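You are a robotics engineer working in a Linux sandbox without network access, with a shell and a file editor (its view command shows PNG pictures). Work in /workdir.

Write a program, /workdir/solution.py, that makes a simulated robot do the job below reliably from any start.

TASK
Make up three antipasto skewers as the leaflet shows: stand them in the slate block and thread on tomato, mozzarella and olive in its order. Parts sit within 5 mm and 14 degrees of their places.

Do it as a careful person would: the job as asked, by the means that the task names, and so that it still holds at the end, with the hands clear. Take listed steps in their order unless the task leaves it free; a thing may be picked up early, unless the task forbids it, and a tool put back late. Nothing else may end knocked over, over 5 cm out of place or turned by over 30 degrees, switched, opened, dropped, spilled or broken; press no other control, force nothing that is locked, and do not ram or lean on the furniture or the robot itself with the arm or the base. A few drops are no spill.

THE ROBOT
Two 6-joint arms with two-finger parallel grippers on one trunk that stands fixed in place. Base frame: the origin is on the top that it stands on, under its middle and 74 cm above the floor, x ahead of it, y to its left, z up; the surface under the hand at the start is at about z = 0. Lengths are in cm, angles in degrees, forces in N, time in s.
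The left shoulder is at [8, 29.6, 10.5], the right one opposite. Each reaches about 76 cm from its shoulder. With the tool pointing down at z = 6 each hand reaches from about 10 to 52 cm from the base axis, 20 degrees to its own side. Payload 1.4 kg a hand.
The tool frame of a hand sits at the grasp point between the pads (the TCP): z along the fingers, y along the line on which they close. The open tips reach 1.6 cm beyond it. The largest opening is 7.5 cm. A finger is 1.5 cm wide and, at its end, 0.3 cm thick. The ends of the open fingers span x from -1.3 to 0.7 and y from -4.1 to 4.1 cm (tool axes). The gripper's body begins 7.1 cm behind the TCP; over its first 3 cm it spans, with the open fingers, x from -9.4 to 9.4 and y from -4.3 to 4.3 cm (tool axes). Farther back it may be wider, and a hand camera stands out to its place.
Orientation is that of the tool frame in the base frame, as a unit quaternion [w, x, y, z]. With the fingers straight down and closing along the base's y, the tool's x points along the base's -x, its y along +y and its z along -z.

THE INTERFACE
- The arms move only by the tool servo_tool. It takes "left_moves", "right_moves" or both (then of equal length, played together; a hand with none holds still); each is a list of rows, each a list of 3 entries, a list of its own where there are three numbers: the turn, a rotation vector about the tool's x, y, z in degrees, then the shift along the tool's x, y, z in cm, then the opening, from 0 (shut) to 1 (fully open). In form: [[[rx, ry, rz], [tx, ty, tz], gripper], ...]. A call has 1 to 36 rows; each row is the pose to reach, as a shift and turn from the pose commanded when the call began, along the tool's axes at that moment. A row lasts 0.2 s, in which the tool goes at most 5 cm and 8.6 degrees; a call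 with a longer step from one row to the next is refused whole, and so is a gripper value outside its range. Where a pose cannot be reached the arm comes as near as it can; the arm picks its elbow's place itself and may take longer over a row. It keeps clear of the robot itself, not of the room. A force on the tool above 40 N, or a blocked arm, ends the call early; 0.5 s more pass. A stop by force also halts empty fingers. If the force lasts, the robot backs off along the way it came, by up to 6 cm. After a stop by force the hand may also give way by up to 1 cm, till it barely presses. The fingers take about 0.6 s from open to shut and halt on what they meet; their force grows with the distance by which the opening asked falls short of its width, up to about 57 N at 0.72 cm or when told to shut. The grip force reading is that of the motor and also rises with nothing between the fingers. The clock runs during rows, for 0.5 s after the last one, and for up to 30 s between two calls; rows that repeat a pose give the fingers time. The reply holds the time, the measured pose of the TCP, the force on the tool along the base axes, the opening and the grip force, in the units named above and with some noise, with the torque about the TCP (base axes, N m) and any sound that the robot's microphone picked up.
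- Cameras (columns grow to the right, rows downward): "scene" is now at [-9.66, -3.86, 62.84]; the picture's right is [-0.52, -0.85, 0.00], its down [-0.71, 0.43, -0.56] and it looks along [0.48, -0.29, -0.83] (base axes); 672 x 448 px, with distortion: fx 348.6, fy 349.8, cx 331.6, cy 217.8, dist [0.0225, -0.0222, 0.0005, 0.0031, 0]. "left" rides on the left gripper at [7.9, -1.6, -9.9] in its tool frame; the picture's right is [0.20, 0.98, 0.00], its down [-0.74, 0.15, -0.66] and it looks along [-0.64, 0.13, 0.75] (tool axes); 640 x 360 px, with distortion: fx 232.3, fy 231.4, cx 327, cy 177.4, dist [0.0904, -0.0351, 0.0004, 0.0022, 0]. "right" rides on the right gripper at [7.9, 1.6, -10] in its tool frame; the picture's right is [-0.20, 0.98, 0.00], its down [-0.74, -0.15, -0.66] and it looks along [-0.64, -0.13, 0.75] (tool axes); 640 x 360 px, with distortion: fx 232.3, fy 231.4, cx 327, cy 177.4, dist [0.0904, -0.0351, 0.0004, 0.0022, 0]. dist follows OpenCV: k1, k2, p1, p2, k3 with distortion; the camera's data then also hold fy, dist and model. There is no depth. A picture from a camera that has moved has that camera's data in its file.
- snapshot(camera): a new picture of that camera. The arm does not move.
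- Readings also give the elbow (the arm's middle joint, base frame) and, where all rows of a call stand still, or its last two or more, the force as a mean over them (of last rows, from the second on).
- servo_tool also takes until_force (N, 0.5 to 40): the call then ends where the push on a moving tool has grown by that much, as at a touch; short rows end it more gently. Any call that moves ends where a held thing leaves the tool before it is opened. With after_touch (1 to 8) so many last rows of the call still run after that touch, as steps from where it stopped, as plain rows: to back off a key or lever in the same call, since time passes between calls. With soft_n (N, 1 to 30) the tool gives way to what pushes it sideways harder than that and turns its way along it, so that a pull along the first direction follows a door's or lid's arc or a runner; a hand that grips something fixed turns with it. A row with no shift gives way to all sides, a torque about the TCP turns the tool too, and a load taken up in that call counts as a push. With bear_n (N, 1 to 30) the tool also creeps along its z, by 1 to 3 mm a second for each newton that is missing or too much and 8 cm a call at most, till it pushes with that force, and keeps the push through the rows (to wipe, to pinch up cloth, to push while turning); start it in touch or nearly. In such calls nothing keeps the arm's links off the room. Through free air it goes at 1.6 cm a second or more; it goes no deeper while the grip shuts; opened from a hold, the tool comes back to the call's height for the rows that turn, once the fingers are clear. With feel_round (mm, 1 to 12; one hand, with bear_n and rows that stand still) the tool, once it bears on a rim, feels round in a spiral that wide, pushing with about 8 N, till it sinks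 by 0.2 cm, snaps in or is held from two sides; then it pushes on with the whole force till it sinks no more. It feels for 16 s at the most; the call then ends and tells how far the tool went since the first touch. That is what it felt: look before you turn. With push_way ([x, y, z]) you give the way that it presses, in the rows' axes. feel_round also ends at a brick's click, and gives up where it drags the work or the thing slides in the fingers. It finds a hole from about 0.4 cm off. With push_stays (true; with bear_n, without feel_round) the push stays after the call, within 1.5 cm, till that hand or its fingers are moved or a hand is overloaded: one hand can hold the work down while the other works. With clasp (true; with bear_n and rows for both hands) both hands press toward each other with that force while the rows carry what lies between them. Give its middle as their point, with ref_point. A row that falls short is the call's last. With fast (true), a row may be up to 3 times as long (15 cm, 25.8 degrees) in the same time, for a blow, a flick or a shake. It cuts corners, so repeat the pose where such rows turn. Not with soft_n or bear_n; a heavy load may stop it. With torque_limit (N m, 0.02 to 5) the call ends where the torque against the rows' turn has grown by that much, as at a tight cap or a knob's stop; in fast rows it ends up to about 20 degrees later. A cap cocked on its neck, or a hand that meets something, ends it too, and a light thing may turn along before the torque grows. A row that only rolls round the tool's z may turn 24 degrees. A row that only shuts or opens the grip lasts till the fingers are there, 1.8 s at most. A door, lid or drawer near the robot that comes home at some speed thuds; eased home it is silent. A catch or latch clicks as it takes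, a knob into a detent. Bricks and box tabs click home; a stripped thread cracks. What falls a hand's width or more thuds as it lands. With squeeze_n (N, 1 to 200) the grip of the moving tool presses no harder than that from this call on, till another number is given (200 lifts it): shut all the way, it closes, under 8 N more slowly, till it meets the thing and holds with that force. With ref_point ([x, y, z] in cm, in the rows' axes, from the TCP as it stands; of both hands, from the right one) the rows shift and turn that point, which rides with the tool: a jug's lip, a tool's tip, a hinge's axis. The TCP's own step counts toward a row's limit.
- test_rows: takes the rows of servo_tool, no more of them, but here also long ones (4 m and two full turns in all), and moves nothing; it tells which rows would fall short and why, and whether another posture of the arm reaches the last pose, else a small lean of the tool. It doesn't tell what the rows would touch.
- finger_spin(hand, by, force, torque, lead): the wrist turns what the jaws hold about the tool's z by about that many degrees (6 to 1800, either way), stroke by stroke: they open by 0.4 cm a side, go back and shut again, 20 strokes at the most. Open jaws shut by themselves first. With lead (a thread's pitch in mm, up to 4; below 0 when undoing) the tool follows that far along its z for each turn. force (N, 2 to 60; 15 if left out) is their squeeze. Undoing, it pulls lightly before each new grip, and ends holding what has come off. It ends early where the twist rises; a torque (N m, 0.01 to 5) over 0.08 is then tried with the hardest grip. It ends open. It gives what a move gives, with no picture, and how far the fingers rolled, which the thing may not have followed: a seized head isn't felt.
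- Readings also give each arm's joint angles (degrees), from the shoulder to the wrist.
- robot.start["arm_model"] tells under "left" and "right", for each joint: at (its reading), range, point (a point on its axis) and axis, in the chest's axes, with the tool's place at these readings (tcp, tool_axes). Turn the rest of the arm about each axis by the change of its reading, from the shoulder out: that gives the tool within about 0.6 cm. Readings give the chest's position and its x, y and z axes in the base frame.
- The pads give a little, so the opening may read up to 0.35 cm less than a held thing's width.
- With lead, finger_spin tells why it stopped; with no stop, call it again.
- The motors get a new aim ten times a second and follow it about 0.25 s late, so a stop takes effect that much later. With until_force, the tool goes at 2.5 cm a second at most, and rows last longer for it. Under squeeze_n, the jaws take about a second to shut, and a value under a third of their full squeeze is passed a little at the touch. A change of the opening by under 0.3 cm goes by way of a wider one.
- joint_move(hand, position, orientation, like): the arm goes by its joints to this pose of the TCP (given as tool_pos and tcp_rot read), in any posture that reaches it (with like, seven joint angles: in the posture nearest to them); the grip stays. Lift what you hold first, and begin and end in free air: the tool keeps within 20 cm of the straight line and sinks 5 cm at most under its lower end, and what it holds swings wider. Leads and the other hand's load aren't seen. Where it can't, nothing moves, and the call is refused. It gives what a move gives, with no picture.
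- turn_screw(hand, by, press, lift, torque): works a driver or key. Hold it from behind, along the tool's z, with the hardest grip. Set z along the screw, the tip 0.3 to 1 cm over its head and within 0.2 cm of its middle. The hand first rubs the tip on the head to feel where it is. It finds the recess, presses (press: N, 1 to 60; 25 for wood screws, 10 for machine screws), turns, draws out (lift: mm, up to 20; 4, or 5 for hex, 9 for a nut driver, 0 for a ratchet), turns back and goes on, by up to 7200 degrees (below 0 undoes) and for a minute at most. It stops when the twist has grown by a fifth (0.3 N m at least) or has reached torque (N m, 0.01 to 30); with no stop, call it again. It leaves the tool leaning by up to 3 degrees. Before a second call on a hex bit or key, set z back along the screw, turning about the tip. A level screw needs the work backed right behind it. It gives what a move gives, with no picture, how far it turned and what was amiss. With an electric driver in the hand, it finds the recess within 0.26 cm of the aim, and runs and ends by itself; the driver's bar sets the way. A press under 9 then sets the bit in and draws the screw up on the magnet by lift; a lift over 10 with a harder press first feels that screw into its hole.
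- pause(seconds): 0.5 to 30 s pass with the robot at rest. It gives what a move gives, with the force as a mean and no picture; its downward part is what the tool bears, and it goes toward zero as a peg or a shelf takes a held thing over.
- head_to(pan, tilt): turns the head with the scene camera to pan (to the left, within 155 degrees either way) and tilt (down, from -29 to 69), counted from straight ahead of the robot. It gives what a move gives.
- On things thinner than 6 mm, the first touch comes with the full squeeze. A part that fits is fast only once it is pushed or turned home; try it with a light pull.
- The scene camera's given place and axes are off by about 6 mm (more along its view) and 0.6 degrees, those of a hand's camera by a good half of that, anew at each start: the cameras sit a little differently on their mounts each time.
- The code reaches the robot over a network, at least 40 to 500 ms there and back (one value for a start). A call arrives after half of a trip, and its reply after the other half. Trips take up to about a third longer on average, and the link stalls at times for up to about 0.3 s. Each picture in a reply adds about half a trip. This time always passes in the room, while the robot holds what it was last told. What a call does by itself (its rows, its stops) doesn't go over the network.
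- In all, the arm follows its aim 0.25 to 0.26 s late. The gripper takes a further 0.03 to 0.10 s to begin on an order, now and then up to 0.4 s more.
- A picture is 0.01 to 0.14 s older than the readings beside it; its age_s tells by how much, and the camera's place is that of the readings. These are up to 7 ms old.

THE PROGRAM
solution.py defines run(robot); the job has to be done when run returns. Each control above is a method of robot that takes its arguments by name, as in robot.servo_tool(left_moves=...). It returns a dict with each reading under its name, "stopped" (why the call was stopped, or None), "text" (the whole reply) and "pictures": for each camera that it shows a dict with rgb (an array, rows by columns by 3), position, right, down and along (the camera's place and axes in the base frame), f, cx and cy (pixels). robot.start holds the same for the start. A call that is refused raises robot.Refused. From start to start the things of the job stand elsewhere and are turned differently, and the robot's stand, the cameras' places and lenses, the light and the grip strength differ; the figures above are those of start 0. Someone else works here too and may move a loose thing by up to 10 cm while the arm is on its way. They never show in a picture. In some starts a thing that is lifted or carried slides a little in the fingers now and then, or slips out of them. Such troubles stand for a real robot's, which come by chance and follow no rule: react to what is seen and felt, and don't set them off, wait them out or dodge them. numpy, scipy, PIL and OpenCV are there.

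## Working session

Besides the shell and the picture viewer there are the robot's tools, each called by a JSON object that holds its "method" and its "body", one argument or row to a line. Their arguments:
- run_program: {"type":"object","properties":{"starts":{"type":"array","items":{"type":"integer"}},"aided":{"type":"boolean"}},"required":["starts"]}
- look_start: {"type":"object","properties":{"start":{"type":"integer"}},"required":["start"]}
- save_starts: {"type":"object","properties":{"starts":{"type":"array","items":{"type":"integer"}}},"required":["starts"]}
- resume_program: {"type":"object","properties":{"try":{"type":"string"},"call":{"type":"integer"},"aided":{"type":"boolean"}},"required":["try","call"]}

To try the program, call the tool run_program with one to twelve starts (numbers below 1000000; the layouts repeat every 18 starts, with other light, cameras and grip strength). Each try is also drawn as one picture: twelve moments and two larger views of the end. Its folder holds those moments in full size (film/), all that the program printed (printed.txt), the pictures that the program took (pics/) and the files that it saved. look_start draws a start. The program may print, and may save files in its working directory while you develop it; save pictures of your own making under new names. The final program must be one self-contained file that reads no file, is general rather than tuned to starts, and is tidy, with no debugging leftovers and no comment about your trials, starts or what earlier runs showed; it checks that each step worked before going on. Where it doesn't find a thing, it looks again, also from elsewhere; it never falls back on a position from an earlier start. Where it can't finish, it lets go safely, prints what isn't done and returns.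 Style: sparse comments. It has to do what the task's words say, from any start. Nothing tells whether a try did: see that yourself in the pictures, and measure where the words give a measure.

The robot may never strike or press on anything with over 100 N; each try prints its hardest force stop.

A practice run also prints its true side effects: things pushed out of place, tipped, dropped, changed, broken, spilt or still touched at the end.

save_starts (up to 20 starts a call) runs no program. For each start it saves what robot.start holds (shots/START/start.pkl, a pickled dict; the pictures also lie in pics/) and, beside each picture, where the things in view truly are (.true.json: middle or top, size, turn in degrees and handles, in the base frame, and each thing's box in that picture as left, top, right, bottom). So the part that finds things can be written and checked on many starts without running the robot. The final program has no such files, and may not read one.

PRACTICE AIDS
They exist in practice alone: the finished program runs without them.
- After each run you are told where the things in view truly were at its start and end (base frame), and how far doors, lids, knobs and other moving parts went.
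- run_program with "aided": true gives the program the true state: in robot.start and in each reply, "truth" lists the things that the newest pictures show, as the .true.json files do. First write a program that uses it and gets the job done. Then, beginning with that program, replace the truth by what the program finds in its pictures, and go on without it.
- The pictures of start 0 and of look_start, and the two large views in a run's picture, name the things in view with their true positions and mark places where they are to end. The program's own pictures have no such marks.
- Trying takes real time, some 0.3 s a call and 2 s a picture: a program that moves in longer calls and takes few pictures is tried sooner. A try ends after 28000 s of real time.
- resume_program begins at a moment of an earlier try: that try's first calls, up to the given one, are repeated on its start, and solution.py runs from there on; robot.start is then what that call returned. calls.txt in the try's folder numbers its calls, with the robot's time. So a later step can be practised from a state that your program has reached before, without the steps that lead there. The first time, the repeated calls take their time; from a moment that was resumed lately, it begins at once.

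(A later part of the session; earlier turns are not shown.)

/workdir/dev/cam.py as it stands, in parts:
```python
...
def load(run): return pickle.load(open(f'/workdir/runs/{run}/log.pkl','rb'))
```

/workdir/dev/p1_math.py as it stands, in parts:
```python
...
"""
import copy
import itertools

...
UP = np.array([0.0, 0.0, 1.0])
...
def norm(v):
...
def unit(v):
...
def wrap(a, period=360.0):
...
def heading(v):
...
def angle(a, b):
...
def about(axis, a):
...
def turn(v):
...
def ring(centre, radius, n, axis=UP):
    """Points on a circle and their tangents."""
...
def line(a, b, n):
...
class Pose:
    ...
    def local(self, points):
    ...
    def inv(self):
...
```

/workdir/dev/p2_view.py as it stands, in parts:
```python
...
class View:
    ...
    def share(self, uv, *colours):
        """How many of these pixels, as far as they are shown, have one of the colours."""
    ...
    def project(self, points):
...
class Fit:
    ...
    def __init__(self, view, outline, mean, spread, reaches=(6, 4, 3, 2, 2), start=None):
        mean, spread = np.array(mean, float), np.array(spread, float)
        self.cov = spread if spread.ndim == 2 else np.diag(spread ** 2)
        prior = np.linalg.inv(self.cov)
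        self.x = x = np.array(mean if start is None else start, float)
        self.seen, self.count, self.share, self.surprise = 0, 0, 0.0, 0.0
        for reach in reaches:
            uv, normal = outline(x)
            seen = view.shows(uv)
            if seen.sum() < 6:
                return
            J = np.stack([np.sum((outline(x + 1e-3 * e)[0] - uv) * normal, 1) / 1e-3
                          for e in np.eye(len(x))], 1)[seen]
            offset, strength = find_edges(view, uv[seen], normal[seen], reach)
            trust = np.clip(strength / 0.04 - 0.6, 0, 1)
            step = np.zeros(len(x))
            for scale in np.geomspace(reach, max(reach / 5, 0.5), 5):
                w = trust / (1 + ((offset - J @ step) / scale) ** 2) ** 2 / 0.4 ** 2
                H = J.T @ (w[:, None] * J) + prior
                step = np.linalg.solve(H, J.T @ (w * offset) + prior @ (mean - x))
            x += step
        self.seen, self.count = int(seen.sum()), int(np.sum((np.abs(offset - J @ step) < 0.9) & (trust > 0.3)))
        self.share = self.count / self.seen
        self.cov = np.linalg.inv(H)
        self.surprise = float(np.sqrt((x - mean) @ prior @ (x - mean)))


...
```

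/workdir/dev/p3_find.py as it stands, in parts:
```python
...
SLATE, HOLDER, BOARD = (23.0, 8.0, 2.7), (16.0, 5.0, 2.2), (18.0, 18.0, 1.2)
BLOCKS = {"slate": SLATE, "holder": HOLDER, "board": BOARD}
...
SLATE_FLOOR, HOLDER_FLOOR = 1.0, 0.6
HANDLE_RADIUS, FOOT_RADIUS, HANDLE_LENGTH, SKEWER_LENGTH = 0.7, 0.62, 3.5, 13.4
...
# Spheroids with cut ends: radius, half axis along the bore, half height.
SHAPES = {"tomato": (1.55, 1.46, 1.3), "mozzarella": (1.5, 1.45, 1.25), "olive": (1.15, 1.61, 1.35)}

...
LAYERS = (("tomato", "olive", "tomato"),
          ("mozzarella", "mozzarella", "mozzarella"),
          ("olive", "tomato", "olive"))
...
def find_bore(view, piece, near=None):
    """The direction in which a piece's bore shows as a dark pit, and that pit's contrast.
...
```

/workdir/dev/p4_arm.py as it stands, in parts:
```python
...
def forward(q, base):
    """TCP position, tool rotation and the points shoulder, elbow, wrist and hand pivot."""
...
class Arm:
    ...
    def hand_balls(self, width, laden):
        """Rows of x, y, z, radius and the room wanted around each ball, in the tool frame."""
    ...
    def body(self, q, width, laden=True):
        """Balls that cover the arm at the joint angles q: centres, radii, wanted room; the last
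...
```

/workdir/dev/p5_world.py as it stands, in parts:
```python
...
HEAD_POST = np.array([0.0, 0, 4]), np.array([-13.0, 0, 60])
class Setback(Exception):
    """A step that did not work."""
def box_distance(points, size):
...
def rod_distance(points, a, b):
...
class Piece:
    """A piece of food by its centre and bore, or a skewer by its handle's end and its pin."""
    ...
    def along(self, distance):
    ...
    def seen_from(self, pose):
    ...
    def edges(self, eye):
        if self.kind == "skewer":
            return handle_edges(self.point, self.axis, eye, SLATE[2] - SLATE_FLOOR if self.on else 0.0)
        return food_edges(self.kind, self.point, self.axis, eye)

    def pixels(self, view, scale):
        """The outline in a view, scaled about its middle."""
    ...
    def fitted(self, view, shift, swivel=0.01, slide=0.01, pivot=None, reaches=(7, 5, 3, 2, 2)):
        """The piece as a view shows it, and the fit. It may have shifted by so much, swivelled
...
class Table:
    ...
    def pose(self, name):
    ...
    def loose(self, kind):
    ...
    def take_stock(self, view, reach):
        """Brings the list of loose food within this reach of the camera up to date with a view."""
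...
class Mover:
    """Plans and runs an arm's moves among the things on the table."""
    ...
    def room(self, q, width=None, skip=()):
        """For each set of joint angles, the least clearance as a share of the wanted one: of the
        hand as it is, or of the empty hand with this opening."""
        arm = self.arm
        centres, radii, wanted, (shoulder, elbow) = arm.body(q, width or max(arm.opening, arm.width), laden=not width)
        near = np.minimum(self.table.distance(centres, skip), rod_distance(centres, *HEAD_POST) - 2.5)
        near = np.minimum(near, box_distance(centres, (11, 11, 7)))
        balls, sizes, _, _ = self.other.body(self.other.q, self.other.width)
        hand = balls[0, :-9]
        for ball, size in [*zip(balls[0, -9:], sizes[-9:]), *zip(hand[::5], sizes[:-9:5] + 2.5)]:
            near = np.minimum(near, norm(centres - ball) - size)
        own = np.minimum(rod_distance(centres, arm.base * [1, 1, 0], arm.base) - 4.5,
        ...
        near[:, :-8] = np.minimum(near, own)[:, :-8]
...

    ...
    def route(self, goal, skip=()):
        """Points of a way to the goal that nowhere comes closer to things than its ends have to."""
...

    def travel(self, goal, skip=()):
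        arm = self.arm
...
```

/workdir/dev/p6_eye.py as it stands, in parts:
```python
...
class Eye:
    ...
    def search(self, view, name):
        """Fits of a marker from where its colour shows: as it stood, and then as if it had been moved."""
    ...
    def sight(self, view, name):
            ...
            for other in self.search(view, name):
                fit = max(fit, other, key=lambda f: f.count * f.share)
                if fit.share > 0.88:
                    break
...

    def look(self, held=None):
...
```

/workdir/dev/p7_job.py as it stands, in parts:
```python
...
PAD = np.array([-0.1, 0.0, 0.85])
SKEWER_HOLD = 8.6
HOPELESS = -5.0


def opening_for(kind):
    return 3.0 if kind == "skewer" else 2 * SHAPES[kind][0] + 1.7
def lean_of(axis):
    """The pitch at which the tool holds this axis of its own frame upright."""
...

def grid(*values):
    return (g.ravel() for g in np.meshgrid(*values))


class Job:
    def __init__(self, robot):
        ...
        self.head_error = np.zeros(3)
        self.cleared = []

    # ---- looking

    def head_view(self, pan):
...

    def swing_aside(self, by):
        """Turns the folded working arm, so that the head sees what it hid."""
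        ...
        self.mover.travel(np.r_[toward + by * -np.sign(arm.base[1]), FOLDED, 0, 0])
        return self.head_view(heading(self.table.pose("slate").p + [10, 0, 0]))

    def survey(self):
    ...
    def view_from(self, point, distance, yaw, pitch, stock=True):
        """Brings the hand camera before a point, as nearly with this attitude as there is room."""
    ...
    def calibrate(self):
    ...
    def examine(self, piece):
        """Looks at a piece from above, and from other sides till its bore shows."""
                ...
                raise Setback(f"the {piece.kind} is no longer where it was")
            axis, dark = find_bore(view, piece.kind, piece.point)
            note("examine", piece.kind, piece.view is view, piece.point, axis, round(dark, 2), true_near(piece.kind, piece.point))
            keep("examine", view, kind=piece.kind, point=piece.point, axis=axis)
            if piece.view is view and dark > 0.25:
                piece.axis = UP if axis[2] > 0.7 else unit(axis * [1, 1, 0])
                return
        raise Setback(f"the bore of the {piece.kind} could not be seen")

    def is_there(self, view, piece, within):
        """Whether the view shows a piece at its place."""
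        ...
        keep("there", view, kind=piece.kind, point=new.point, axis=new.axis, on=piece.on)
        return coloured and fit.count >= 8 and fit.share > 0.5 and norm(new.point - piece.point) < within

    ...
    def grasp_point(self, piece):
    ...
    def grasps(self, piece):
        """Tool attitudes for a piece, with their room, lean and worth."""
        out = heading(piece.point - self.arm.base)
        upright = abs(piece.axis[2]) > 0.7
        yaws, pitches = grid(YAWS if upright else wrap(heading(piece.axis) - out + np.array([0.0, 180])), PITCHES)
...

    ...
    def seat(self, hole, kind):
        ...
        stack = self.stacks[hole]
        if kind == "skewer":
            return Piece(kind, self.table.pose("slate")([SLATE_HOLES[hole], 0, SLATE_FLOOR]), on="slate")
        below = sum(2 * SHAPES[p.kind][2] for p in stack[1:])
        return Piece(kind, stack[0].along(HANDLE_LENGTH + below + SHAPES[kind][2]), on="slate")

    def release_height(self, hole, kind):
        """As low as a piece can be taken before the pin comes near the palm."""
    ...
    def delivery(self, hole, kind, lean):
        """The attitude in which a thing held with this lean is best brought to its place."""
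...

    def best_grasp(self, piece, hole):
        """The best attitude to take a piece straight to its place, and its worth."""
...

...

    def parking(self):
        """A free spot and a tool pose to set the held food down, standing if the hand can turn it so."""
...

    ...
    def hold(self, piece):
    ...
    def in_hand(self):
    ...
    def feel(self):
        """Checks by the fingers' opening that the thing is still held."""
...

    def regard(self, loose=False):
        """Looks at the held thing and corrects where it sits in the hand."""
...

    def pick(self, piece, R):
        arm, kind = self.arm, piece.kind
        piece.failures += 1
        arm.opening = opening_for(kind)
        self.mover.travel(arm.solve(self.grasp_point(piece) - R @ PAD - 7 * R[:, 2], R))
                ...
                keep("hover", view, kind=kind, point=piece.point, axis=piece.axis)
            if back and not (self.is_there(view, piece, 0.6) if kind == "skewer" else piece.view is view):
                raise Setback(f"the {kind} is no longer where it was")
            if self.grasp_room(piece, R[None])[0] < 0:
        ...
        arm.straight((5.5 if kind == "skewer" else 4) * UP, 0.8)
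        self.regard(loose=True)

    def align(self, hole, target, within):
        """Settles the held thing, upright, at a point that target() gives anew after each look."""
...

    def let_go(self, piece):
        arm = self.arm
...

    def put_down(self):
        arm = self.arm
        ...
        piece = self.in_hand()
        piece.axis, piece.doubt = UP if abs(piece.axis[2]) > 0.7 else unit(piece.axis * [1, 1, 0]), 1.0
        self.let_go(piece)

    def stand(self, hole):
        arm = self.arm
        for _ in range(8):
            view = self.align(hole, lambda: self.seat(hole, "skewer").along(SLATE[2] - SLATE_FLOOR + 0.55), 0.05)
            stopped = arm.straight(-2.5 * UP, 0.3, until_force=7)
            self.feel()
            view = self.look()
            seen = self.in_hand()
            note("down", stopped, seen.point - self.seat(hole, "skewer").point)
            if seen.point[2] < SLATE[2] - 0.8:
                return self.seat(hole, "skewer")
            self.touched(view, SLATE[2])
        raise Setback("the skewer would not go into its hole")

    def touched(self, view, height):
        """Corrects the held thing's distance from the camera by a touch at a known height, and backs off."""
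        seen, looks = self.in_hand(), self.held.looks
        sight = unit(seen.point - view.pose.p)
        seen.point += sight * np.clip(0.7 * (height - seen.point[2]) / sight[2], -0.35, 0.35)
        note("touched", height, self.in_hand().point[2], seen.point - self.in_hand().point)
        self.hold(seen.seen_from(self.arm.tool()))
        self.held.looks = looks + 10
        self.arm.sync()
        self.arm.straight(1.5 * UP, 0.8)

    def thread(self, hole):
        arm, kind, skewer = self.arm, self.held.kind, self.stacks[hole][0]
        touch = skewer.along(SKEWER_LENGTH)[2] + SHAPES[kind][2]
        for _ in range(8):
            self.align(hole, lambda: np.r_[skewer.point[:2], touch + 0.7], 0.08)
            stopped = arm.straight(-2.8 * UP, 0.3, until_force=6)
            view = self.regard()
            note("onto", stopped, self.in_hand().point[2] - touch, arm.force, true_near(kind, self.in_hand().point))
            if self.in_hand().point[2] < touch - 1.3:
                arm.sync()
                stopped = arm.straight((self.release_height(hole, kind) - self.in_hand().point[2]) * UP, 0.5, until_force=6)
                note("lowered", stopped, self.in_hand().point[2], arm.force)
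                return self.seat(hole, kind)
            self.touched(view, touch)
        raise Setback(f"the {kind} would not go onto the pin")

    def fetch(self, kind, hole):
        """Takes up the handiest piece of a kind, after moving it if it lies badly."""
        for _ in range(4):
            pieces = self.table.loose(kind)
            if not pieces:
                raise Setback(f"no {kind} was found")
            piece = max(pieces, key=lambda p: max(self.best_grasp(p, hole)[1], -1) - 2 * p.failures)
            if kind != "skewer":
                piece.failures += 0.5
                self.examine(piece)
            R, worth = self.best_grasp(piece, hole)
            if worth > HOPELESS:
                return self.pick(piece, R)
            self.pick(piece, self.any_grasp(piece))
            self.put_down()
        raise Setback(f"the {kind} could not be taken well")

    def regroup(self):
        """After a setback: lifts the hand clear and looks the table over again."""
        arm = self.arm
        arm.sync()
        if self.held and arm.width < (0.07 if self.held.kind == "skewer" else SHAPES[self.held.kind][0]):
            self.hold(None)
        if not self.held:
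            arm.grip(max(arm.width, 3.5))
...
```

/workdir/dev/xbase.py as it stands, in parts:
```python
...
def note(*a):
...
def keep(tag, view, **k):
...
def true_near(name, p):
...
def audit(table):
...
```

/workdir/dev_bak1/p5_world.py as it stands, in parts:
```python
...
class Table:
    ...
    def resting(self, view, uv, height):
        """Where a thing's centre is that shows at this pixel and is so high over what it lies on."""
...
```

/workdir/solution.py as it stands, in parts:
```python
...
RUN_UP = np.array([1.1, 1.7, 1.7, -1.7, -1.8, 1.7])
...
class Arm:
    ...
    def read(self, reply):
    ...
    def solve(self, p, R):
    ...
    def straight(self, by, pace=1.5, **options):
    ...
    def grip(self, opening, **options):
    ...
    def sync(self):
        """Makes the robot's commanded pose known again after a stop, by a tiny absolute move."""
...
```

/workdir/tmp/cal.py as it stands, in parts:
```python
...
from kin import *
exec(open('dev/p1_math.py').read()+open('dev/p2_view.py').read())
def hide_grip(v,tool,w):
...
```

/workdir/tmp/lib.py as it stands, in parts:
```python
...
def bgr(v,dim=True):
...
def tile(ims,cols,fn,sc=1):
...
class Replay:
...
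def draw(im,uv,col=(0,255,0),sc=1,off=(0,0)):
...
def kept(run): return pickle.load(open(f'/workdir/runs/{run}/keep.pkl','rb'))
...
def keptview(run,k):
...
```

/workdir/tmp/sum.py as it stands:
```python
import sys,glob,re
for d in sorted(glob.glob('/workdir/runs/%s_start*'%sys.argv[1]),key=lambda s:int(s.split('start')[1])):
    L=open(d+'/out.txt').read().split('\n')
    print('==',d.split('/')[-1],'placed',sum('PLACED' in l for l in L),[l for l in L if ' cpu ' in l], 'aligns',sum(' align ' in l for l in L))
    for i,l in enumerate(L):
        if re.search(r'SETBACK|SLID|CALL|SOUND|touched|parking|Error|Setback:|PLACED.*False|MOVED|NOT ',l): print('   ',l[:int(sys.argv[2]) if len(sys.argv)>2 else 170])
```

```bash
cd /workdir && cut -c1-900 runs/016_start0/out.txt; PYTHONPATH=$PYTHONPATH:tmp python3 - <<'E'
import pickle,re,collections,numpy as np
D=pickle.load(open('/workdir/runs/016_start0/data.pkl','rb'))
c=collections.Counter(re.sub(r'[-\d.]+','#',d[5])[:260] for d in D)
for k,v in c.most_common(12): print(v,repr(k))
E
```

```text
{'stopped': None, 'text': 'every row is in reach', 'every row is in reach': '', 'truth': [{'name': 'cherry tomato', 'centre': [10.0, -1.1, 1.3], 'size': [3.1, 3.1, 2.6], 'yaw': -43.0, 'tilt': 0, 'foot_top_z': [0.0, 2.6]}, {'name': 'mozzarella ball', 'centre': [40.8, -20.7, 1.3], 'size': [3.0, 3.0, 2.5], 'yaw': 137.0, 'tilt': 0, 'foot_top_z': [0.0, 2.5]}, {'name': 'pitted olive', 'centre': [32.0, -12.2, 1.4], 'size': [2.3, 2.3, 2.7], 'yaw': 120.0, 'tilt': 0, 'foot_top_z': [0.0, 2.7]}, {'name': 'buffet skewer', 'centre': [52.7, -43.5, 7.3], 'size': [1.4, 1.4, 13.4], 'yaw': -45.0, 'tilt': 0, 'foot_top_z': [0.6, 14.0]}, {'name': 'pitted olive', 'centre': [19.8, -23.2, 1.4], 'size': [2.3, 2.3, 2.7], 'yaw': 9.0, 'tilt': 0, 'foot_top_z': [0.0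, 2.7]}, {'name': 'mozzarella ball', 'centre': [4.8, -14.0, 1.3], 'size': [3.0, 3.0, 2.5], 'yaw': -89.0, 'tilt': 0, 'foot_top_z': [0.0, 2.5]}, {'name': 'ch
{'stopped': None, 'text': 'every row is in reach', 'every row is in reach': '', 'truth': [{'name': 'cherry tomato', 'centre': [10.0, -1.1, 1.3], 'size': [3.1, 3.1, 2.6], 'yaw': -43.0, 'tilt': 0, 'foot_top_z': [0.0, 2.6]}, {'name': 'mozzarella ball', 'centre': [40.8, -20.7, 1.3], 'size': [3.0, 3.0, 2.5], 'yaw': 137.0, 'tilt': 0, 'foot_top_z': [0.0, 2.5]}, {'name': 'pitted olive', 'centre': [32.0, -12.2, 1.4], 'size': [2.3, 2.3, 2.7], 'yaw': 120.0, 'tilt': 0, 'foot_top_z': [0.0, 2.7]}, {'name': 'buffet skewer', 'centre': [52.7, -43.5, 7.3], 'size': [1.4, 1.4, 13.4], 'yaw': -45.0, 'tilt': 0, 'foot_top_z': [0.6, 14.0]}, {'name': 'pitted olive', 'centre': [19.8, -23.2, 1.4], 'size': [2.3, 2.3, 2.7], 'yaw': 9.0, 'tilt': 0, 'foot_top_z': [0.0, 2.7]}, {'name': 'mozzarella ball', 'centre': [4.8, -14.0, 1.3], 'size': [3.0, 3.0, 2.5], 'yaw': -89.0, 'tilt': 0, 'foot_top_z': [0.0, 2.5]}, {'name': 'ch
200 'every row is in reach'
92 "right hand would fall short: row # (row #: the arm would meet the robot's body; short by # cm and # degrees; no clear posture reaches the last pose from here; it does with the tool turned by [#, #, #] degrees about the base axes)"
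17 "right hand would fall short: row # (row #: the arm would meet the robot's body; short by # cm and # degrees; no clear posture reaches the last pose from here)"
17 "right hand would fall short: row #, # (row #: the arm would meet the robot's body; short by # cm and # degrees; no clear posture reaches the last pose from here; it does with the tool turned by [#, #, #] degrees about the base axes)"
13 "right hand would fall short: row #, # (row #: the arm would meet the robot's body; short by # cm and # degrees; no clear posture reaches the last pose from here)"
9 "right hand would fall short: row #, # (row #: the arm would meet the robot's body; short by # cm and # degrees; another posture of the arm reaches the last pose)"
6 'right hand would fall short: row #, # (row #: joint # at its end (# is at the shoulder); short by # cm and # degrees; another posture of the arm reaches the last pose)'
4 'right hand would fall short: row #, # (row #: joint # at its end (# is at the shoulder); short by # cm and # degrees; no clear posture reaches the last pose from here; it does with the tool turned by [#, #, #] degrees about the base axes)'
2 'right hand would fall short: row #, # (row #: joint # at its end (# is at the shoulder); short by # cm and # degrees; no clear posture reaches the last pose from here)'
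2 "right hand would fall short: row # (row #: the arm would meet the robot's body; short by # cm and # degrees; another posture of the arm reaches the last pose)"
1 'right hand would fall short: row #, # (row #: joint #, # at its end (# is at the shoulder); short by # cm and # degrees; another posture of the arm reaches the last pose)'
1 "right hand would fall short: row #, # (row #: the arm can't take that pose from this posture; short by # cm and # degrees; no clear posture reaches the last pose from here)"
```

```bash
cd /workdir && cat > tmp/v1.py <<'E'
from lib import *
import re
D=pickle.load(open('/workdir/runs/016_start0/data.pkl','rb'))
r=Replay('016_start0'); arm=Arm(r,'right'); other=Arm(r,'left'); mover=Mover(arm,other,Table())
rows=[]
for p,yaw,pitch,q,room,text in D:
    ok='every row' in text
    if not ok and ('body' not in text or 'row 1' in text): continue
    c,rad,w,(sh,el)=arm.body(q,4.0); c=c[0][:-8]; rad=rad[:-8]
    d1=rod_distance(c,arm.base*[1,1,0],arm.base)-rad; d2=rod_distance(c,sh[0],el[0])-rad
    d3=box_distance(c-arm.base*[1,1,0],(7.5,20.5,1.6))-rad
    d4=rod_distance(c,*HEAD_POST)-rad; d5=rod_distance(c,np.zeros(3),4*UP)-rad
    m=re.search(r'short by ([\d.]+)',text)
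    rows.append([ok,norm(p[:2])<16,room,d1.min(),d2.min(),d3.min(),d4.min(),d5.min(),float(m.group(1)) if m else 0,d1.argmin(),d2.argmin(),d4.argmin(),q[2],yaw,pitch])
X=np.array(rows); n=len(arm.hand_balls(4,False)); print(n)
A=X[X[:,1]==0]; print('near arm base: ok vs d1,d2')
for ok in (0,1):
    B=A[A[:,0]==ok]; B=B[np.argsort(B[:,2]*(1 if ok else -1))][:14]; print(B[:,[0,2,3,4,5,8,9,10,12,13,14]])
A=X[X[:,1]==1]
for ok in (0,1):
    B=A[A[:,0]==ok]; B=B[np.argsort(B[:,2]*(1 if ok else -1))][:12]; print(B[:,[0,2,6,7,8,11,13,14]])
print(X[0])
E
PYTHONPATH=$PYTHONPATH:tmp python3 tmp/v1.py
```

```text
85
near arm base: ok vs d1,d2
[[  0.     3.31   9.22   7.25   2.68   2.    40.    40.   140.57 -95.7   13.76]
 [  0.     3.    10.59   8.29   3.12   1.5   45.    80.   134.95  62.62 -11.67]
 [  0.     2.95   9.16   7.18   2.64   2.4   57.    57.   143.55  64.8   20.84]
 [  0.     2.95   9.     7.18   3.57   0.7   57.    57.   144.05  91.88 -10.19]
 [  0.     2.76   8.09   6.81   3.39   1.4   80.    80.   149.57  46.86  30.71]
 [  0.     2.55   8.26   6.37   7.31   0.7   45.    45.   137.93  76.26  10.64]
 [  0.     2.42   7.99   6.23   4.82   1.4   44.    44.   138.22 -88.29   0.17]
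 [  0.     2.41   8.29   6.5    5.06   4.5   44.    56.   145.01 -69.87 -12.5 ]
 [  0.     2.39   8.07   6.19   5.04   1.6   44.    44.   137.35 -77.63  26.15]
 [  0.     2.37   8.3    6.45   0.75   3.7   56.    56.   146.   -90.1   -4.02]
 [  0.     2.33   8.54   6.8    2.79   1.    56.    74.   151.19 -61.55  39.  ]
 [  0.     2.25   7.83   6.04   5.18   1.4   45.    45.   138.98  84.71  -4.03]
 [  0.     2.22   7.92   6.01   4.37   1.2   44.    44.   139.32 -65.38  15.18]
 [  0.     2.15   7.77   5.98   4.83   1.6   44.    44.   140.24 -62.26  33.7 ]]
[[  1.    -0.24  15.5   13.59   6.49   0.    56.    54.   137.82 -78.82  31.32]
 [  1.     0.03  17.76  15.83   8.85   0.    55.    55.   132.29  98.69 -17.73]
 [  1.     0.32   5.59   3.88   3.42   0.    80.    80.   142.99 -19.57   9.54]
 [  1.     0.34   7.55   3.9    4.66   0.     3.    80.   134.97  42.78 -11.07]
 [  1.     0.36   5.37   3.94  10.32   0.    80.    80.   140.36 -12.15  15.3 ]
 [  1.     0.61   8.82   4.23   6.98   0.    80.    80.   130.76  -4.82 -11.05]
 [  1.     0.66   9.72   4.29   4.43   0.    80.    80.   127.53  14.14 -14.37]
 [  1.     0.74   5.62   4.39   7.86   0.    80.    80.   147.34 -18.84  14.12]
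 [  1.     0.77   5.66   4.43  10.     0.    80.    80.   143.12 -14.4   30.58]
 [  1.     0.84  17.37  15.39  10.04   0.    56.    56.   133.76 -67.04  32.62]
 [  1.     1.08  11.11   9.75   7.32   0.    80.    77.   151.71  52.56  37.66]
 [  1.     1.21  11.33   9.43   9.37   0.    80.    80.   137.81   0.    20.  ]
 [  1.     1.21   6.45   5.31   6.63   0.    80.    80.   150.79  40.    20.  ]
 [  1.     1.23   9.71   4.98   3.06   0.    80.    80.   127.41  19.86 -18.3 ]]
[[  0.     1.39   5.27  10.34   1.8   85.     0.19  -9.  ]
 [  0.     1.06   3.82   7.11   0.8   47.    78.09  -6.57]
 [  0.     0.8    4.54   6.87   7.3   48.    71.65   7.43]
 [  0.     0.57   4.25   6.47   8.    46.    35.58  -3.43]
 [  0.     0.51   3.14  10.44   4.    47.   -42.7    7.63]
 [  0.     0.45   3.48   6.91   7.5   47.   -83.93  26.99]
 [  0.     0.31   3.03   6.31   5.5   47.    69.52  14.73]
 [  0.     0.13   4.95   6.17   3.1   47.   -49.29 -18.12]
 [  0.    -0.03   2.47   7.67   2.    46.    78.93   5.24]
 [  0.    -0.04   4.66   6.46   1.    46.    72.82  27.48]
 [  0.    -0.09   2.4    6.11   7.9   39.   -73.11 -19.68]
 [  0.    -0.16   4.74   7.     2.    47.    96.04 -11.63]]
[[  1.    -0.74   6.95   7.25   0.    43.    52.5   26.68]
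 [  1.    -0.61   6.42   7.     0.    37.   -15.68  -9.24]
 [  1.    -0.58   6.89   7.32   0.    45.   -62.84  -8.2 ]
 [  1.    -0.5    4.4    5.65   0.    85.    72.96 -16.43]
 [  1.    -0.23   2.22   6.52   0.    80.   -18.85  -8.5 ]
 [  1.    -0.01   7.42  10.56   0.    85.   -86.32  34.06]
 [  1.     0.03   4.89   7.04   0.    47.    65.59  22.4 ]
 [  1.     0.19   5.14   6.88   0.    80.   -67.15  39.68]
 [  1.     0.21   7.26   7.97   0.    56.   -83.97  13.9 ]
 [  1.     0.22   2.78   9.52   0.    47.    29.91   2.11]
 [  1.     0.31   5.63   8.22   0.    80.   -95.1   19.5 ]
 [  1.     0.36   4.27   8.2    0.    47.    29.43  15.39]]
[  1.     0.     1.21   6.45   5.31   6.63  25.48  25.67   0.    80.    80.    47.   150.79  40.    20.  ]
```

```bash
cd /workdir && cat > tmp/v2.py <<'E'
from lib import *
import re
from scipy.optimize import differential_evolution
D=pickle.load(open('/workdir/runs/016_start0/data.pkl','rb'))
r=Replay('016_start0'); arm=Arm(r,'right')
def data(sel):
    S=[d for d in D if sel(d) and ('every row' in d[5] or ('body' in d[5] and 'row 1' not in d[5]))]
    q=np.array([d[3] for d in S]); ok=np.array(['every row' in d[5] for d in S]); return q,ok,S
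q,ok,S=data(lambda d:norm(d[0][:2])>16)
p,R,(sh,el,wr,pv)=forward(q,arm.base); print(len(q),ok.sum())
def dist(x,p=p,R=R):
    pts=np.array([[x[0],s*x[3],z] for z in np.linspace(x[1],x[2],5) for s in (-1,1)]+[[x[4],0,x[5]]])
    c=np.einsum('nij,mj->nmi',R,pts)+p[:,None]
    d=rod_distance(c,arm.base*[1,1,0],arm.base*[1,1,0]+x[6]*UP); d[:,-1]+=x[8]
    return d.min(1)-x[7]
def loss(x): return np.sum(np.log1p(np.exp(-np.where(ok,1,-1)*dist(x)*3)))
res=differential_evolution(loss,[(-10,2),(-8,2),(-20,-6),(0,6),(-10,2),(-20,2),(2,16),(4,16),(0,10)],seed=1,maxiter=150,tol=1e-3)
print(res.x,res.fun,np.sum((dist(res.x)>0)!=ok),dist(res.x)[0])
print(np.sort(dist(res.x)[ok])[:8],np.sort(dist(res.x)[~ok])[-8:])
q,ok,S=data(lambda d:norm(d[0][:2])<=16)
p,R,(sh,el,wr,pv)=forward(q,arm.base); print(len(q),ok.sum())
def dist2(x):
    pts=np.array([[x[0],s*x[3],z] for z in np.linspace(x[1],x[2],5) for s in (-1,1)])
    c=np.einsum('nij,mj->nmi',R,pts)+p[:,None]
    return rod_distance(c,np.array([x[4],0,0]),np.array([x[5],0,x[6]])).min(1)-x[7]
def loss2(x): return np.sum(np.log1p(np.exp(-np.where(ok,1,-1)*dist2(x)*3)))
res=differential_evolution(loss2,[(-10,2),(-8,2),(-20,-6),(0,6),(-5,5),(-15,5),(2,60),(2,16)],seed=1,maxiter=150,tol=1e-3)
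print(res.x,res.fun,np.sum((dist2(res.x)>0)!=ok))
print(np.sort(dist2(res.x)[ok])[:8],np.sort(dist2(res.x)[~ok])[-8:])
E
PYTHONPATH=$PYTHONPATH:tmp python3 tmp/v2.py
```

```text
182 113
[ -4.98   1.99 -19.52   0.18   2.   -15.12  10.77  14.59   1.79] 64.36794534611985 22 -0.7825576742579745
[-1.33 -1.28 -1.17 -0.83 -0.78 -0.47 -0.46 -0.26] [0.67 0.68 0.68 1.2  1.44 1.53 1.94 2.76]
128 87
[ -2.54  -4.59 -20.     0.    -1.29  -8.01  15.41  13.38] 84.7100202441246 22
[-0.85 -0.8  -0.63 -0.47 -0.35 -0.31 -0.3  -0.14] [0.73 0.8  0.82 1.06 1.63 3.66 4.15 5.21]
```

```bash
cd /workdir && cat > tmp/v3.py <<'E'
from lib import *
# measure the head post's foot in hand pictures near it
run='015_start2'; ims=[]
for k in kept(run):
    if k['n'] in (270,272,308):
        v=keptview(run,k); im=bgr(v,False)
        for z,r,c in ((0,5,(0,255,0)),(0,5.5,(0,255,255)),(3,5,(255,255,0)),(7,5,(255,0,255))):
            draw(im,v.project(ring(np.array([0.3,0.7,z]),r,60)[0]),c)
        draw(im,v.project(line(*HEAD_POST,100)[0][:50]),(0,0,255))
        ims.append(im)
r=Replay(run); v=View(r.start['pictures']['scene']); im=bgr(v,False)
for z,rr,c in ((0,5,(0,255,0)),(3,5,(255,255,0)),(7,5,(255,0,255))): draw(im,v.project(ring(np.array([0,0,z]),rr,40)[0]),c)
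ims.append(cv2.resize(im[268:448,160:480],None,fx=2,fy=2))
tile(ims,2,'tmp/a.png')
E
PYTHONPATH=$PYTHONPATH:tmp python3 tmp/v3.py
```

```text
(no output)
```

View /workdir/tmp/a.png

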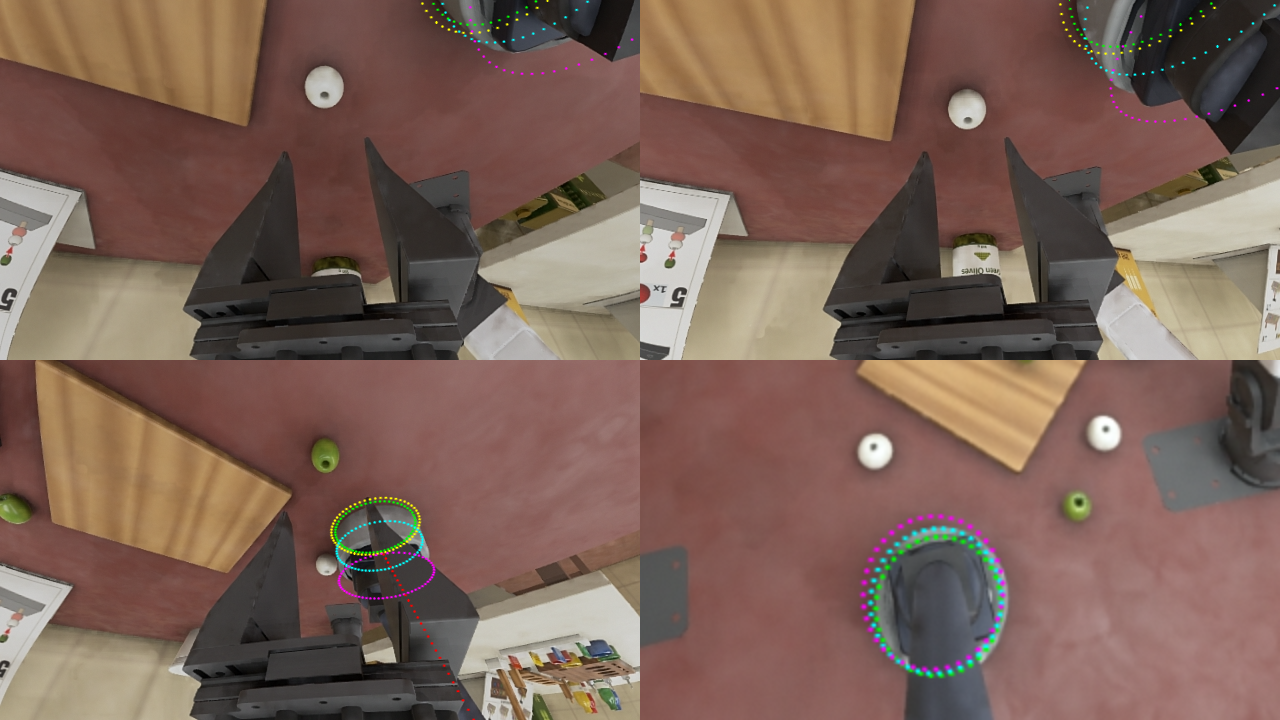

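```bash
cd /workdir && python3 - <<'E'
def sub(p,pairs):
    s=open(p).read()
    for a,b in pairs:
        assert s.count(a)==1,(p,a,s.count(a))
        s=s.replace(a,b)
    open(p,'w').write(s)
sub('dev/p3_find.py',[('"mozzarella": (1.5, 1.45, 1.25)','"mozzarella": (1.51, 1.48, 1.26)')])
sub('dev/p2_view.py',[("""        self.cov = np.linalg.inv(H)
""","""        self.merit = self.count * self.share
        self.cov = np.linalg.inv(H)
"""),("self.seen, self.count, self.share, self.surprise = 0, 0, 0.0, 0.0","self.seen = self.count = self.share = self.merit = self.surprise = 0")])
sub('dev/p6_eye.py',[("key=lambda f: f.count * f.share","key=lambda f: f.merit")])
sub('dev/p5_world.py',[("SLATE[2] - SLATE_FLOOR if self.on else 0.0)","max(BLOCKS[self.on][2] - self.point[2], 0) if self.on else 0)"),
("box_distance(centres, (11, 11, 7))","rod_distance(centres, np.zeros(3), 6 * UP) - 5.4"),
("""    def travel(self, goal, skip=()):""","""    def gets_to(self, points):
        \"\"\"Whether there is a way through these joint angles on which the robot does not meet itself.\"\"\"
        way = self.route(points[0])
        if way is None:
            return False
        reply = self.arm.robot.test_rows(**{self.arm.side + "_moves": self.arm.rows(way + points[1:], self.arm.opening)})
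        note("    test", reply["text"]) if "fall short" in reply["text"] else None
        return "fall short" not in reply["text"]

    def travel(self, goal, skip=()):"""),
])
sub('dev/p7_job.py',[
("key=lambda f: f.count * f.share)\n        note(\"find\"","key=lambda f: f.merit)\n        note(\"find\""),
("""            axis, dark = find_bore(view, piece.kind, piece.point)
""","""            axis, dark = find_bore(view, piece)
"""),
("""            if piece.view is view and dark > 0.25:
                piece.axis = UP if axis[2] > 0.7 else unit(axis * [1, 1, 0])
""","""            if piece.view is view and dark > 0.45:
                piece.axis = resting(piece.kind, axis)
"""),
("""def grid(""","""def resting(kind, axis):
    \"\"\"The way a piece rests whose bore is about along this axis.\"\"\"
    if abs(axis[2]) > 0.87:
        return UP
    return unit(axis * [1, 1, 0]) if kind == "olive" or abs(axis[2]) < 0.25 else axis


def grid("""),
("return coloured and fit.count >= 8 and fit.share > 0.5 and","return coloured and fit.count >= 8 and fit.share > 0.75 and"),
("upright = abs(piece.axis[2]) > 0.7","upright = abs(piece.axis[2]) > 0.87"),
])
s=open('dev/p7_job.py').read()
def block(a,b,new):
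    global s
    i=s.index(a); j=s.index(b,i) if b else len(s); s=s[:i]+new+s[j:]
block("    def best_grasp(","    def parking(",'''    def direct_grasps(self, piece, hole):
        """Attitudes to take a piece straight to its place, and their worth."""
        R, room, lean, worth = self.grasps(piece)
        worth -= np.abs(lean - 18) / 50
        worth[(room < 0.5) | (lean < 4) | (lean > 41) | (abs(piece.axis[2]) < 0.87)] = -9
        for step in set(np.round(lean[worth > HOPELESS] / 5)):
            worth[np.round(lean / 5) == step] += min(self.delivery(hole, piece.kind, 5 * step)[1], 1.0)
        return R, worth

    def moving_grasps(self, piece):
        """Attitudes to move a piece, if possible so that it can be stood up, and their worth."""
        R, room, lean, worth = self.grasps(piece)
        return R, worth + np.where((lean > -58) & (lean < 61), 2 - np.abs(lean - 10) / 60, 0) - 9 * (room < 0.25)

    def choose(self, piece, R, worth):
        """The best of these grasps that the robot agrees to, or None."""
        arm = self.arm
        for _ in range(16):
            k = worth.argmax()
            if worth[k] < HOPELESS:
                break
            goal = self.grasp_point(piece) - R[k] @ PAD
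            q = arm.solve(goal, R[k])
            if self.mover.gets_to([arm.solve(goal - 7 * R[k][:, 2], R[k]), q - RUN_UP, q + 0.7 * RUN_UP]):
                note("  grasp", piece.kind, piece.point, "lean", lean_of(piece.axis @ R[k]).round(), "pitch", lean_of(R[k][2]).round(), "yaw", wrap(heading(R[k][:, 1]) - 90 - heading(piece.point - self.arm.base)).round(), worth[k].round(2))
                return R[k]
            worth = worth - 0.5 * np.exp(-(Rotation.from_matrix(R @ R[k].T).magnitude() / 0.3) ** 2)
            worth[k] = -9
        return None

''')
block("    def regard(","    def pick(",'''    def regard(self, fresh=False):
        """Looks at the held thing and corrects where it sits in the hand."""
        self.feel()
        view = self.look()
        tool, seen, kind, looks = self.arm.tool(), self.in_hand(), self.held.kind, self.held.looks
        if fresh:
            new, fit = seen.fitted(view, 0.2, 1.5, 0.1, tool(PAD))
        else:
            new, fit = seen.fitted(view, 0.1, 0.5, 0.05, tool(PAD), (4, 3, 2, 2))
        sight = unit(seen.point - view.pose.p)
        depth = (new.point - seen.point) @ sight
        new.point -= sight * depth * looks / (looks + 1)
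        if fit.share < 0.8:
            other, trial = self.slid(view, seen)
            if trial.merit > 1.4 * fit.merit:
                note("SLID", kind, fit.count, fit.seen, trial.count, trial.seen, other.point - seen.point, angle(other.axis, seen.axis).round())
                new, fit, looks = other, trial, -1
        bore = ""
        if kind != "skewer":
            near = new.axis * np.sign(new.axis @ -sight)
            axis, dark = find_bore(view, new, near)
            bore = (round(dark, 2), round(lean_of(axis @ tool.R) - lean_of(new.axis @ tool.R), 1), round(np.degrees(axis @ tool.R[:, 1]), 1))
            if dark < 0.3:
                axis, dark = find_bore(view, new)
            if dark > 0.5 and angle(axis, near) > 14 and abs(axis @ tool.R[:, 1]) < 0.5:
                note("TURNED", axis, new.axis, dark)
                new.axis = axis
        note("  regard", kind, round(fit.share, 2), fit.count, "moved", tool.R.T @ (new.point - seen.point), "depth", round(depth, 2), "at", tool.local(new.point), self.arm.width, "bore", bore)
        keep("held", view, kind=kind, point=new.point, axis=new.axis, tool=(tool.p, tool.R))
        if fit.share > 0.5:
            self.hold(new.seen_from(tool))
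            self.held.looks = looks + 1
        return view

    def slid(self, view, seen):
        """The best fit of the held thing from other places between the pads."""
        tool = self.arm.tool()
        if seen.kind == "skewer":
            starts = [Piece(seen.kind, tool(PAD) + M @ (seen.along(s) - tool(PAD)), M @ seen.axis)
                      for s in np.arange(-4, 2.1, 0.6) for M in (turn(a * tool.R[:, 1]) for a in range(-16, 17, 4))]
        else:
            starts = [Piece(seen.kind, seen.point + z * UP, seen.axis) for z in np.arange(-1.5, 1.1, 0.3)]
        fits = [start.fitted(view, 0.1, 1.5, 0.2, tool(PAD), (4, 3, 2, 2)) for start in starts]
        return max(fits, key=lambda f: f[1].merit - f[1].surprise)

''')
s=s.replace('''            if back and not (self.is_there(view, piece, 0.6) if kind == "skewer" else piece.view is view):
''','''            if kind == "skewer":
                there = not back or self.is_there(view, piece, 0.6)
            else:
                there = piece.view is view or not back and view.share(piece.pixels(view, 0.7), kind) > 0.6
            if not there:
''').replace("self.regard(loose=True)","self.regard(fresh=True)")
s=s.replace("piece.axis, piece.doubt = UP if abs(piece.axis[2]) > 0.7 else unit(piece.axis * [1, 1, 0]), 1.0","piece.axis, piece.doubt = resting(piece.kind, piece.axis), 1.0")
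block("    def let_go(","    def put_down(",'''    def let_go(self):
        arm = self.arm
        arm.sync()
        arm.grip(opening_for(self.held.kind))
        self.hold(None)
        arm.straight(-7 * arm.tool().R[:, 2])

''')
s=s.replace("        self.let_go(piece)\n","        self.let_go()\n        self.table.pieces.append(piece)\n")
block("    def stand(","    def touched(",'''    def stand(self, hole):
        arm = self.arm
        for offset in 0.15 * PROBES:
            self.align(hole, lambda: self.seat(hole, "skewer").along(SLATE[2] - SLATE_FLOOR + 0.55) + offset, 0.05)
            self.offered = True
            stopped = arm.straight(-2.5 * UP, 0.3, until_force=7)
            self.feel()
            view = self.look()
            starts = [Piece("skewer", self.seat(hole, "skewer").along(z), on="slate") for z in np.arange(0, 2.2, 0.35)]
            seen, fit = max((s.fitted(view, 0.1, slide=0.2, reaches=(4, 3, 2, 2)) for s in starts), key=lambda f: f[1].share)
            note("down", bool(stopped), self.in_hand().point - self.seat(hole, "skewer").point, seen.point - self.seat(hole, "skewer").point, fit.count, fit.seen)
            keep("down", view, kind="skewer", point=seen.point, axis=seen.axis, on="slate")
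            if fit.share > 0.6 and seen.point[2] < SLATE[2] - 0.8:
                return
            self.touched(view, SLATE[2])
        raise Setback("the skewer would not go into its hole")

''')
block("    def touched(","    def thread(",'''    def touched(self, view, height):
        """Corrects the held thing's distance from the camera by a touch at a known height, and backs off."""
        seen, looks = self.in_hand(), self.held.looks
        sight = unit(seen.point - view.pose.p)
        if abs(height - seen.point[2]) < 0.7:
            seen.point += sight * np.clip(0.7 * (height - seen.point[2]) / min(sight[2], -0.3), -0.5, 0.5)
            note("touched", height, self.in_hand().point[2], seen.point - self.in_hand().point)
            self.hold(seen.seen_from(self.arm.tool()))
            self.held.looks = looks + 10
        self.arm.sync()
        self.arm.straight(2.5 * UP, 0.8)
        self.regard()

''')
block("    def thread(",None,'''    def thread(self, hole):
        arm, kind, skewer = self.arm, self.held.kind, self.stacks[hole][0]
        touch = skewer.along(SKEWER_LENGTH)[2] + SHAPES[kind][2]
        for offset in 0.2 * PROBES:
            self.align(hole, lambda: np.r_[skewer.point[:2], touch + 0.7] + offset, 0.08)
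            self.offered = True
            stopped = arm.straight(-2.8 * UP, 0.3, until_force=6)
            view = self.regard()
            note("onto", bool(stopped), self.in_hand().point[2] - touch, arm.force, true_near(kind, self.in_hand().point))
            if self.in_hand().point[2] < touch - 1.3:
                arm.sync()
                stopped = arm.straight((self.release_height(hole, kind) - self.in_hand().point[2]) * UP, 0.5, until_force=6)
                note("lowered", bool(stopped), self.in_hand().point[2], arm.force)
                return
            self.touched(view, touch)
        raise Setback(f"the {kind} would not go onto the pin")

    def search(self, kind):
        """Looks for a kind of piece with the head, and then with the hand round the slate."""
        table = self.table
        for by, pan in itertools.product((50, -50), (0, 45, -45)):
            if not table.loose(kind):
                table.take_stock(self.swing_aside(by, pan), 125)
        for x, y in itertools.product((0, -18, 18), (10, -10, 24, -24)):
            if not table.loose(kind):
                with contextlib.suppress(Setback):
                    self.view_from(table.pose("slate")([x, y, 0]), 30, 0, 10)
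        if not table.loose(kind):
            raise Setback(f"no {kind} was found")

    def fetch(self, kind, hole):
        """Takes up the handiest piece of a kind, after moving it if it lies badly."""
        for _ in range(4):
            self.search(kind)
            piece = max(self.table.loose(kind), key=lambda p: max(self.direct_grasps(p, hole)[1].max(), -1) - 2 * p.failures)
            piece.failures += 1
            if kind != "skewer":
                self.examine(piece)
            R = self.choose(piece, *self.direct_grasps(piece, hole))
            if R is not None:
                return self.pick(piece, R)
            R = self.choose(piece, *self.moving_grasps(piece))
            if R is None:
                raise Setback(f"there is no room to grasp the {kind}")
            self.pick(piece, R)
            self.put_down()
        raise Setback(f"the {kind} could not be taken well")

    def regroup(self):
        """After a setback: lifts the hand clear, puts food down and looks the table over again."""
        arm = self.arm
        arm.sync()
        with contextlib.suppress(Setback):
            if self.held:
                self.feel()
        if not self.held:
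            arm.grip(max(arm.width + 1, 3.5))
        arm.straight(np.clip(22 - arm.tool().p[2], 1, 12) * UP)
        if self.held and self.held.kind != "skewer":
            self.put_down()
        elif not self.held:
            for by in (50, -50):
                self.table.take_stock(self.swing_aside(by), 125)
            audit(self.table)

    def seated(self, hole, kind):
        """Whether the piece has come to its place, seen from here or else from other sides."""
        seat = self.seat(hole, kind)
        self.table.pieces.append(seat)
        for yaw in (None, 0, 60, -60):
            with contextlib.suppress(Setback):
                view = self.look() if yaw is None else self.view_from(seat.along(1.5 * (kind == "skewer")), 24, yaw, 35, False)
                if self.is_there(view, seat, 0.6):
                    self.stacks[hole].append(seat)
                    return True
        self.table.pieces.remove(seat)
        return False

    def place(self, kind, hole):
        self.offered, trouble = False, None
        for _ in range(10):
            try:
                if trouble:
                    self.regroup()
                if not self.offered or self.held:
                    if not self.held:
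                        self.fetch(kind, hole)
                    self.stand(hole) if kind == "skewer" else self.thread(hole)
                    self.let_go()
                self.offered = False
                if self.seated(hole, kind):
                    note("PLACED", kind, hole)
                    return
                raise Setback(f"the {kind} did not stay in its place")
            except Setback as why:
                note("SETBACK", why)
                trouble = why
        raise trouble

    def run(self):
        self.survey()
        self.calibrate()
        for layer in (("skewer",) * 3, *LAYERS):
            for hole, kind in enumerate(layer):
                self.place(kind, hole)
        self.swing_aside(0)
        note("DONE")
''')
s=s.replace("        piece.failures += 1\n        arm.opening","        arm.opening")
s=s.replace("def swing_aside(self, by):","def swing_aside(self, by, pan=0):").replace('''return self.head_view(heading(self.table.pose("slate").p + [10, 0, 0]))''','''return self.head_view(heading(self.table.pose("slate").p + [10, 0, 0]) + pan)''')
s=s.replace("HOPELESS = -5.0\n","HOPELESS = -5.0\n# Offsets at which one try after the other seeks a hole or a pin.\nPROBES = np.array([[0, 0, 0]] * 2 + list(about(2, np.arange(6) * 137.5)[:, :, 0]))\n")
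s=s.replace("        self.cleared = []\n","        self.cleared = []\n        self.offered = False\n")
open('dev/p7_job.py','w').write(s)
s=open('dev/p1_math.py').read().replace("import copy\n","import contextlib\nimport copy\n"); open('dev/p1_math.py','w').write(s)
s=open('tmp/sum.py').read().replace("MOVED|NOT ","MOVED|TURNED| test |NOT "); open('tmp/sum.py','w').write(s)
E
python3 dev/build.py xbase.py && python3 -m pyflakes solution.py; python3 -c "import ast;ast.parse(open('/workdir/solution.py').read())"
```

```text
python3.13: No module named pyflakes
```

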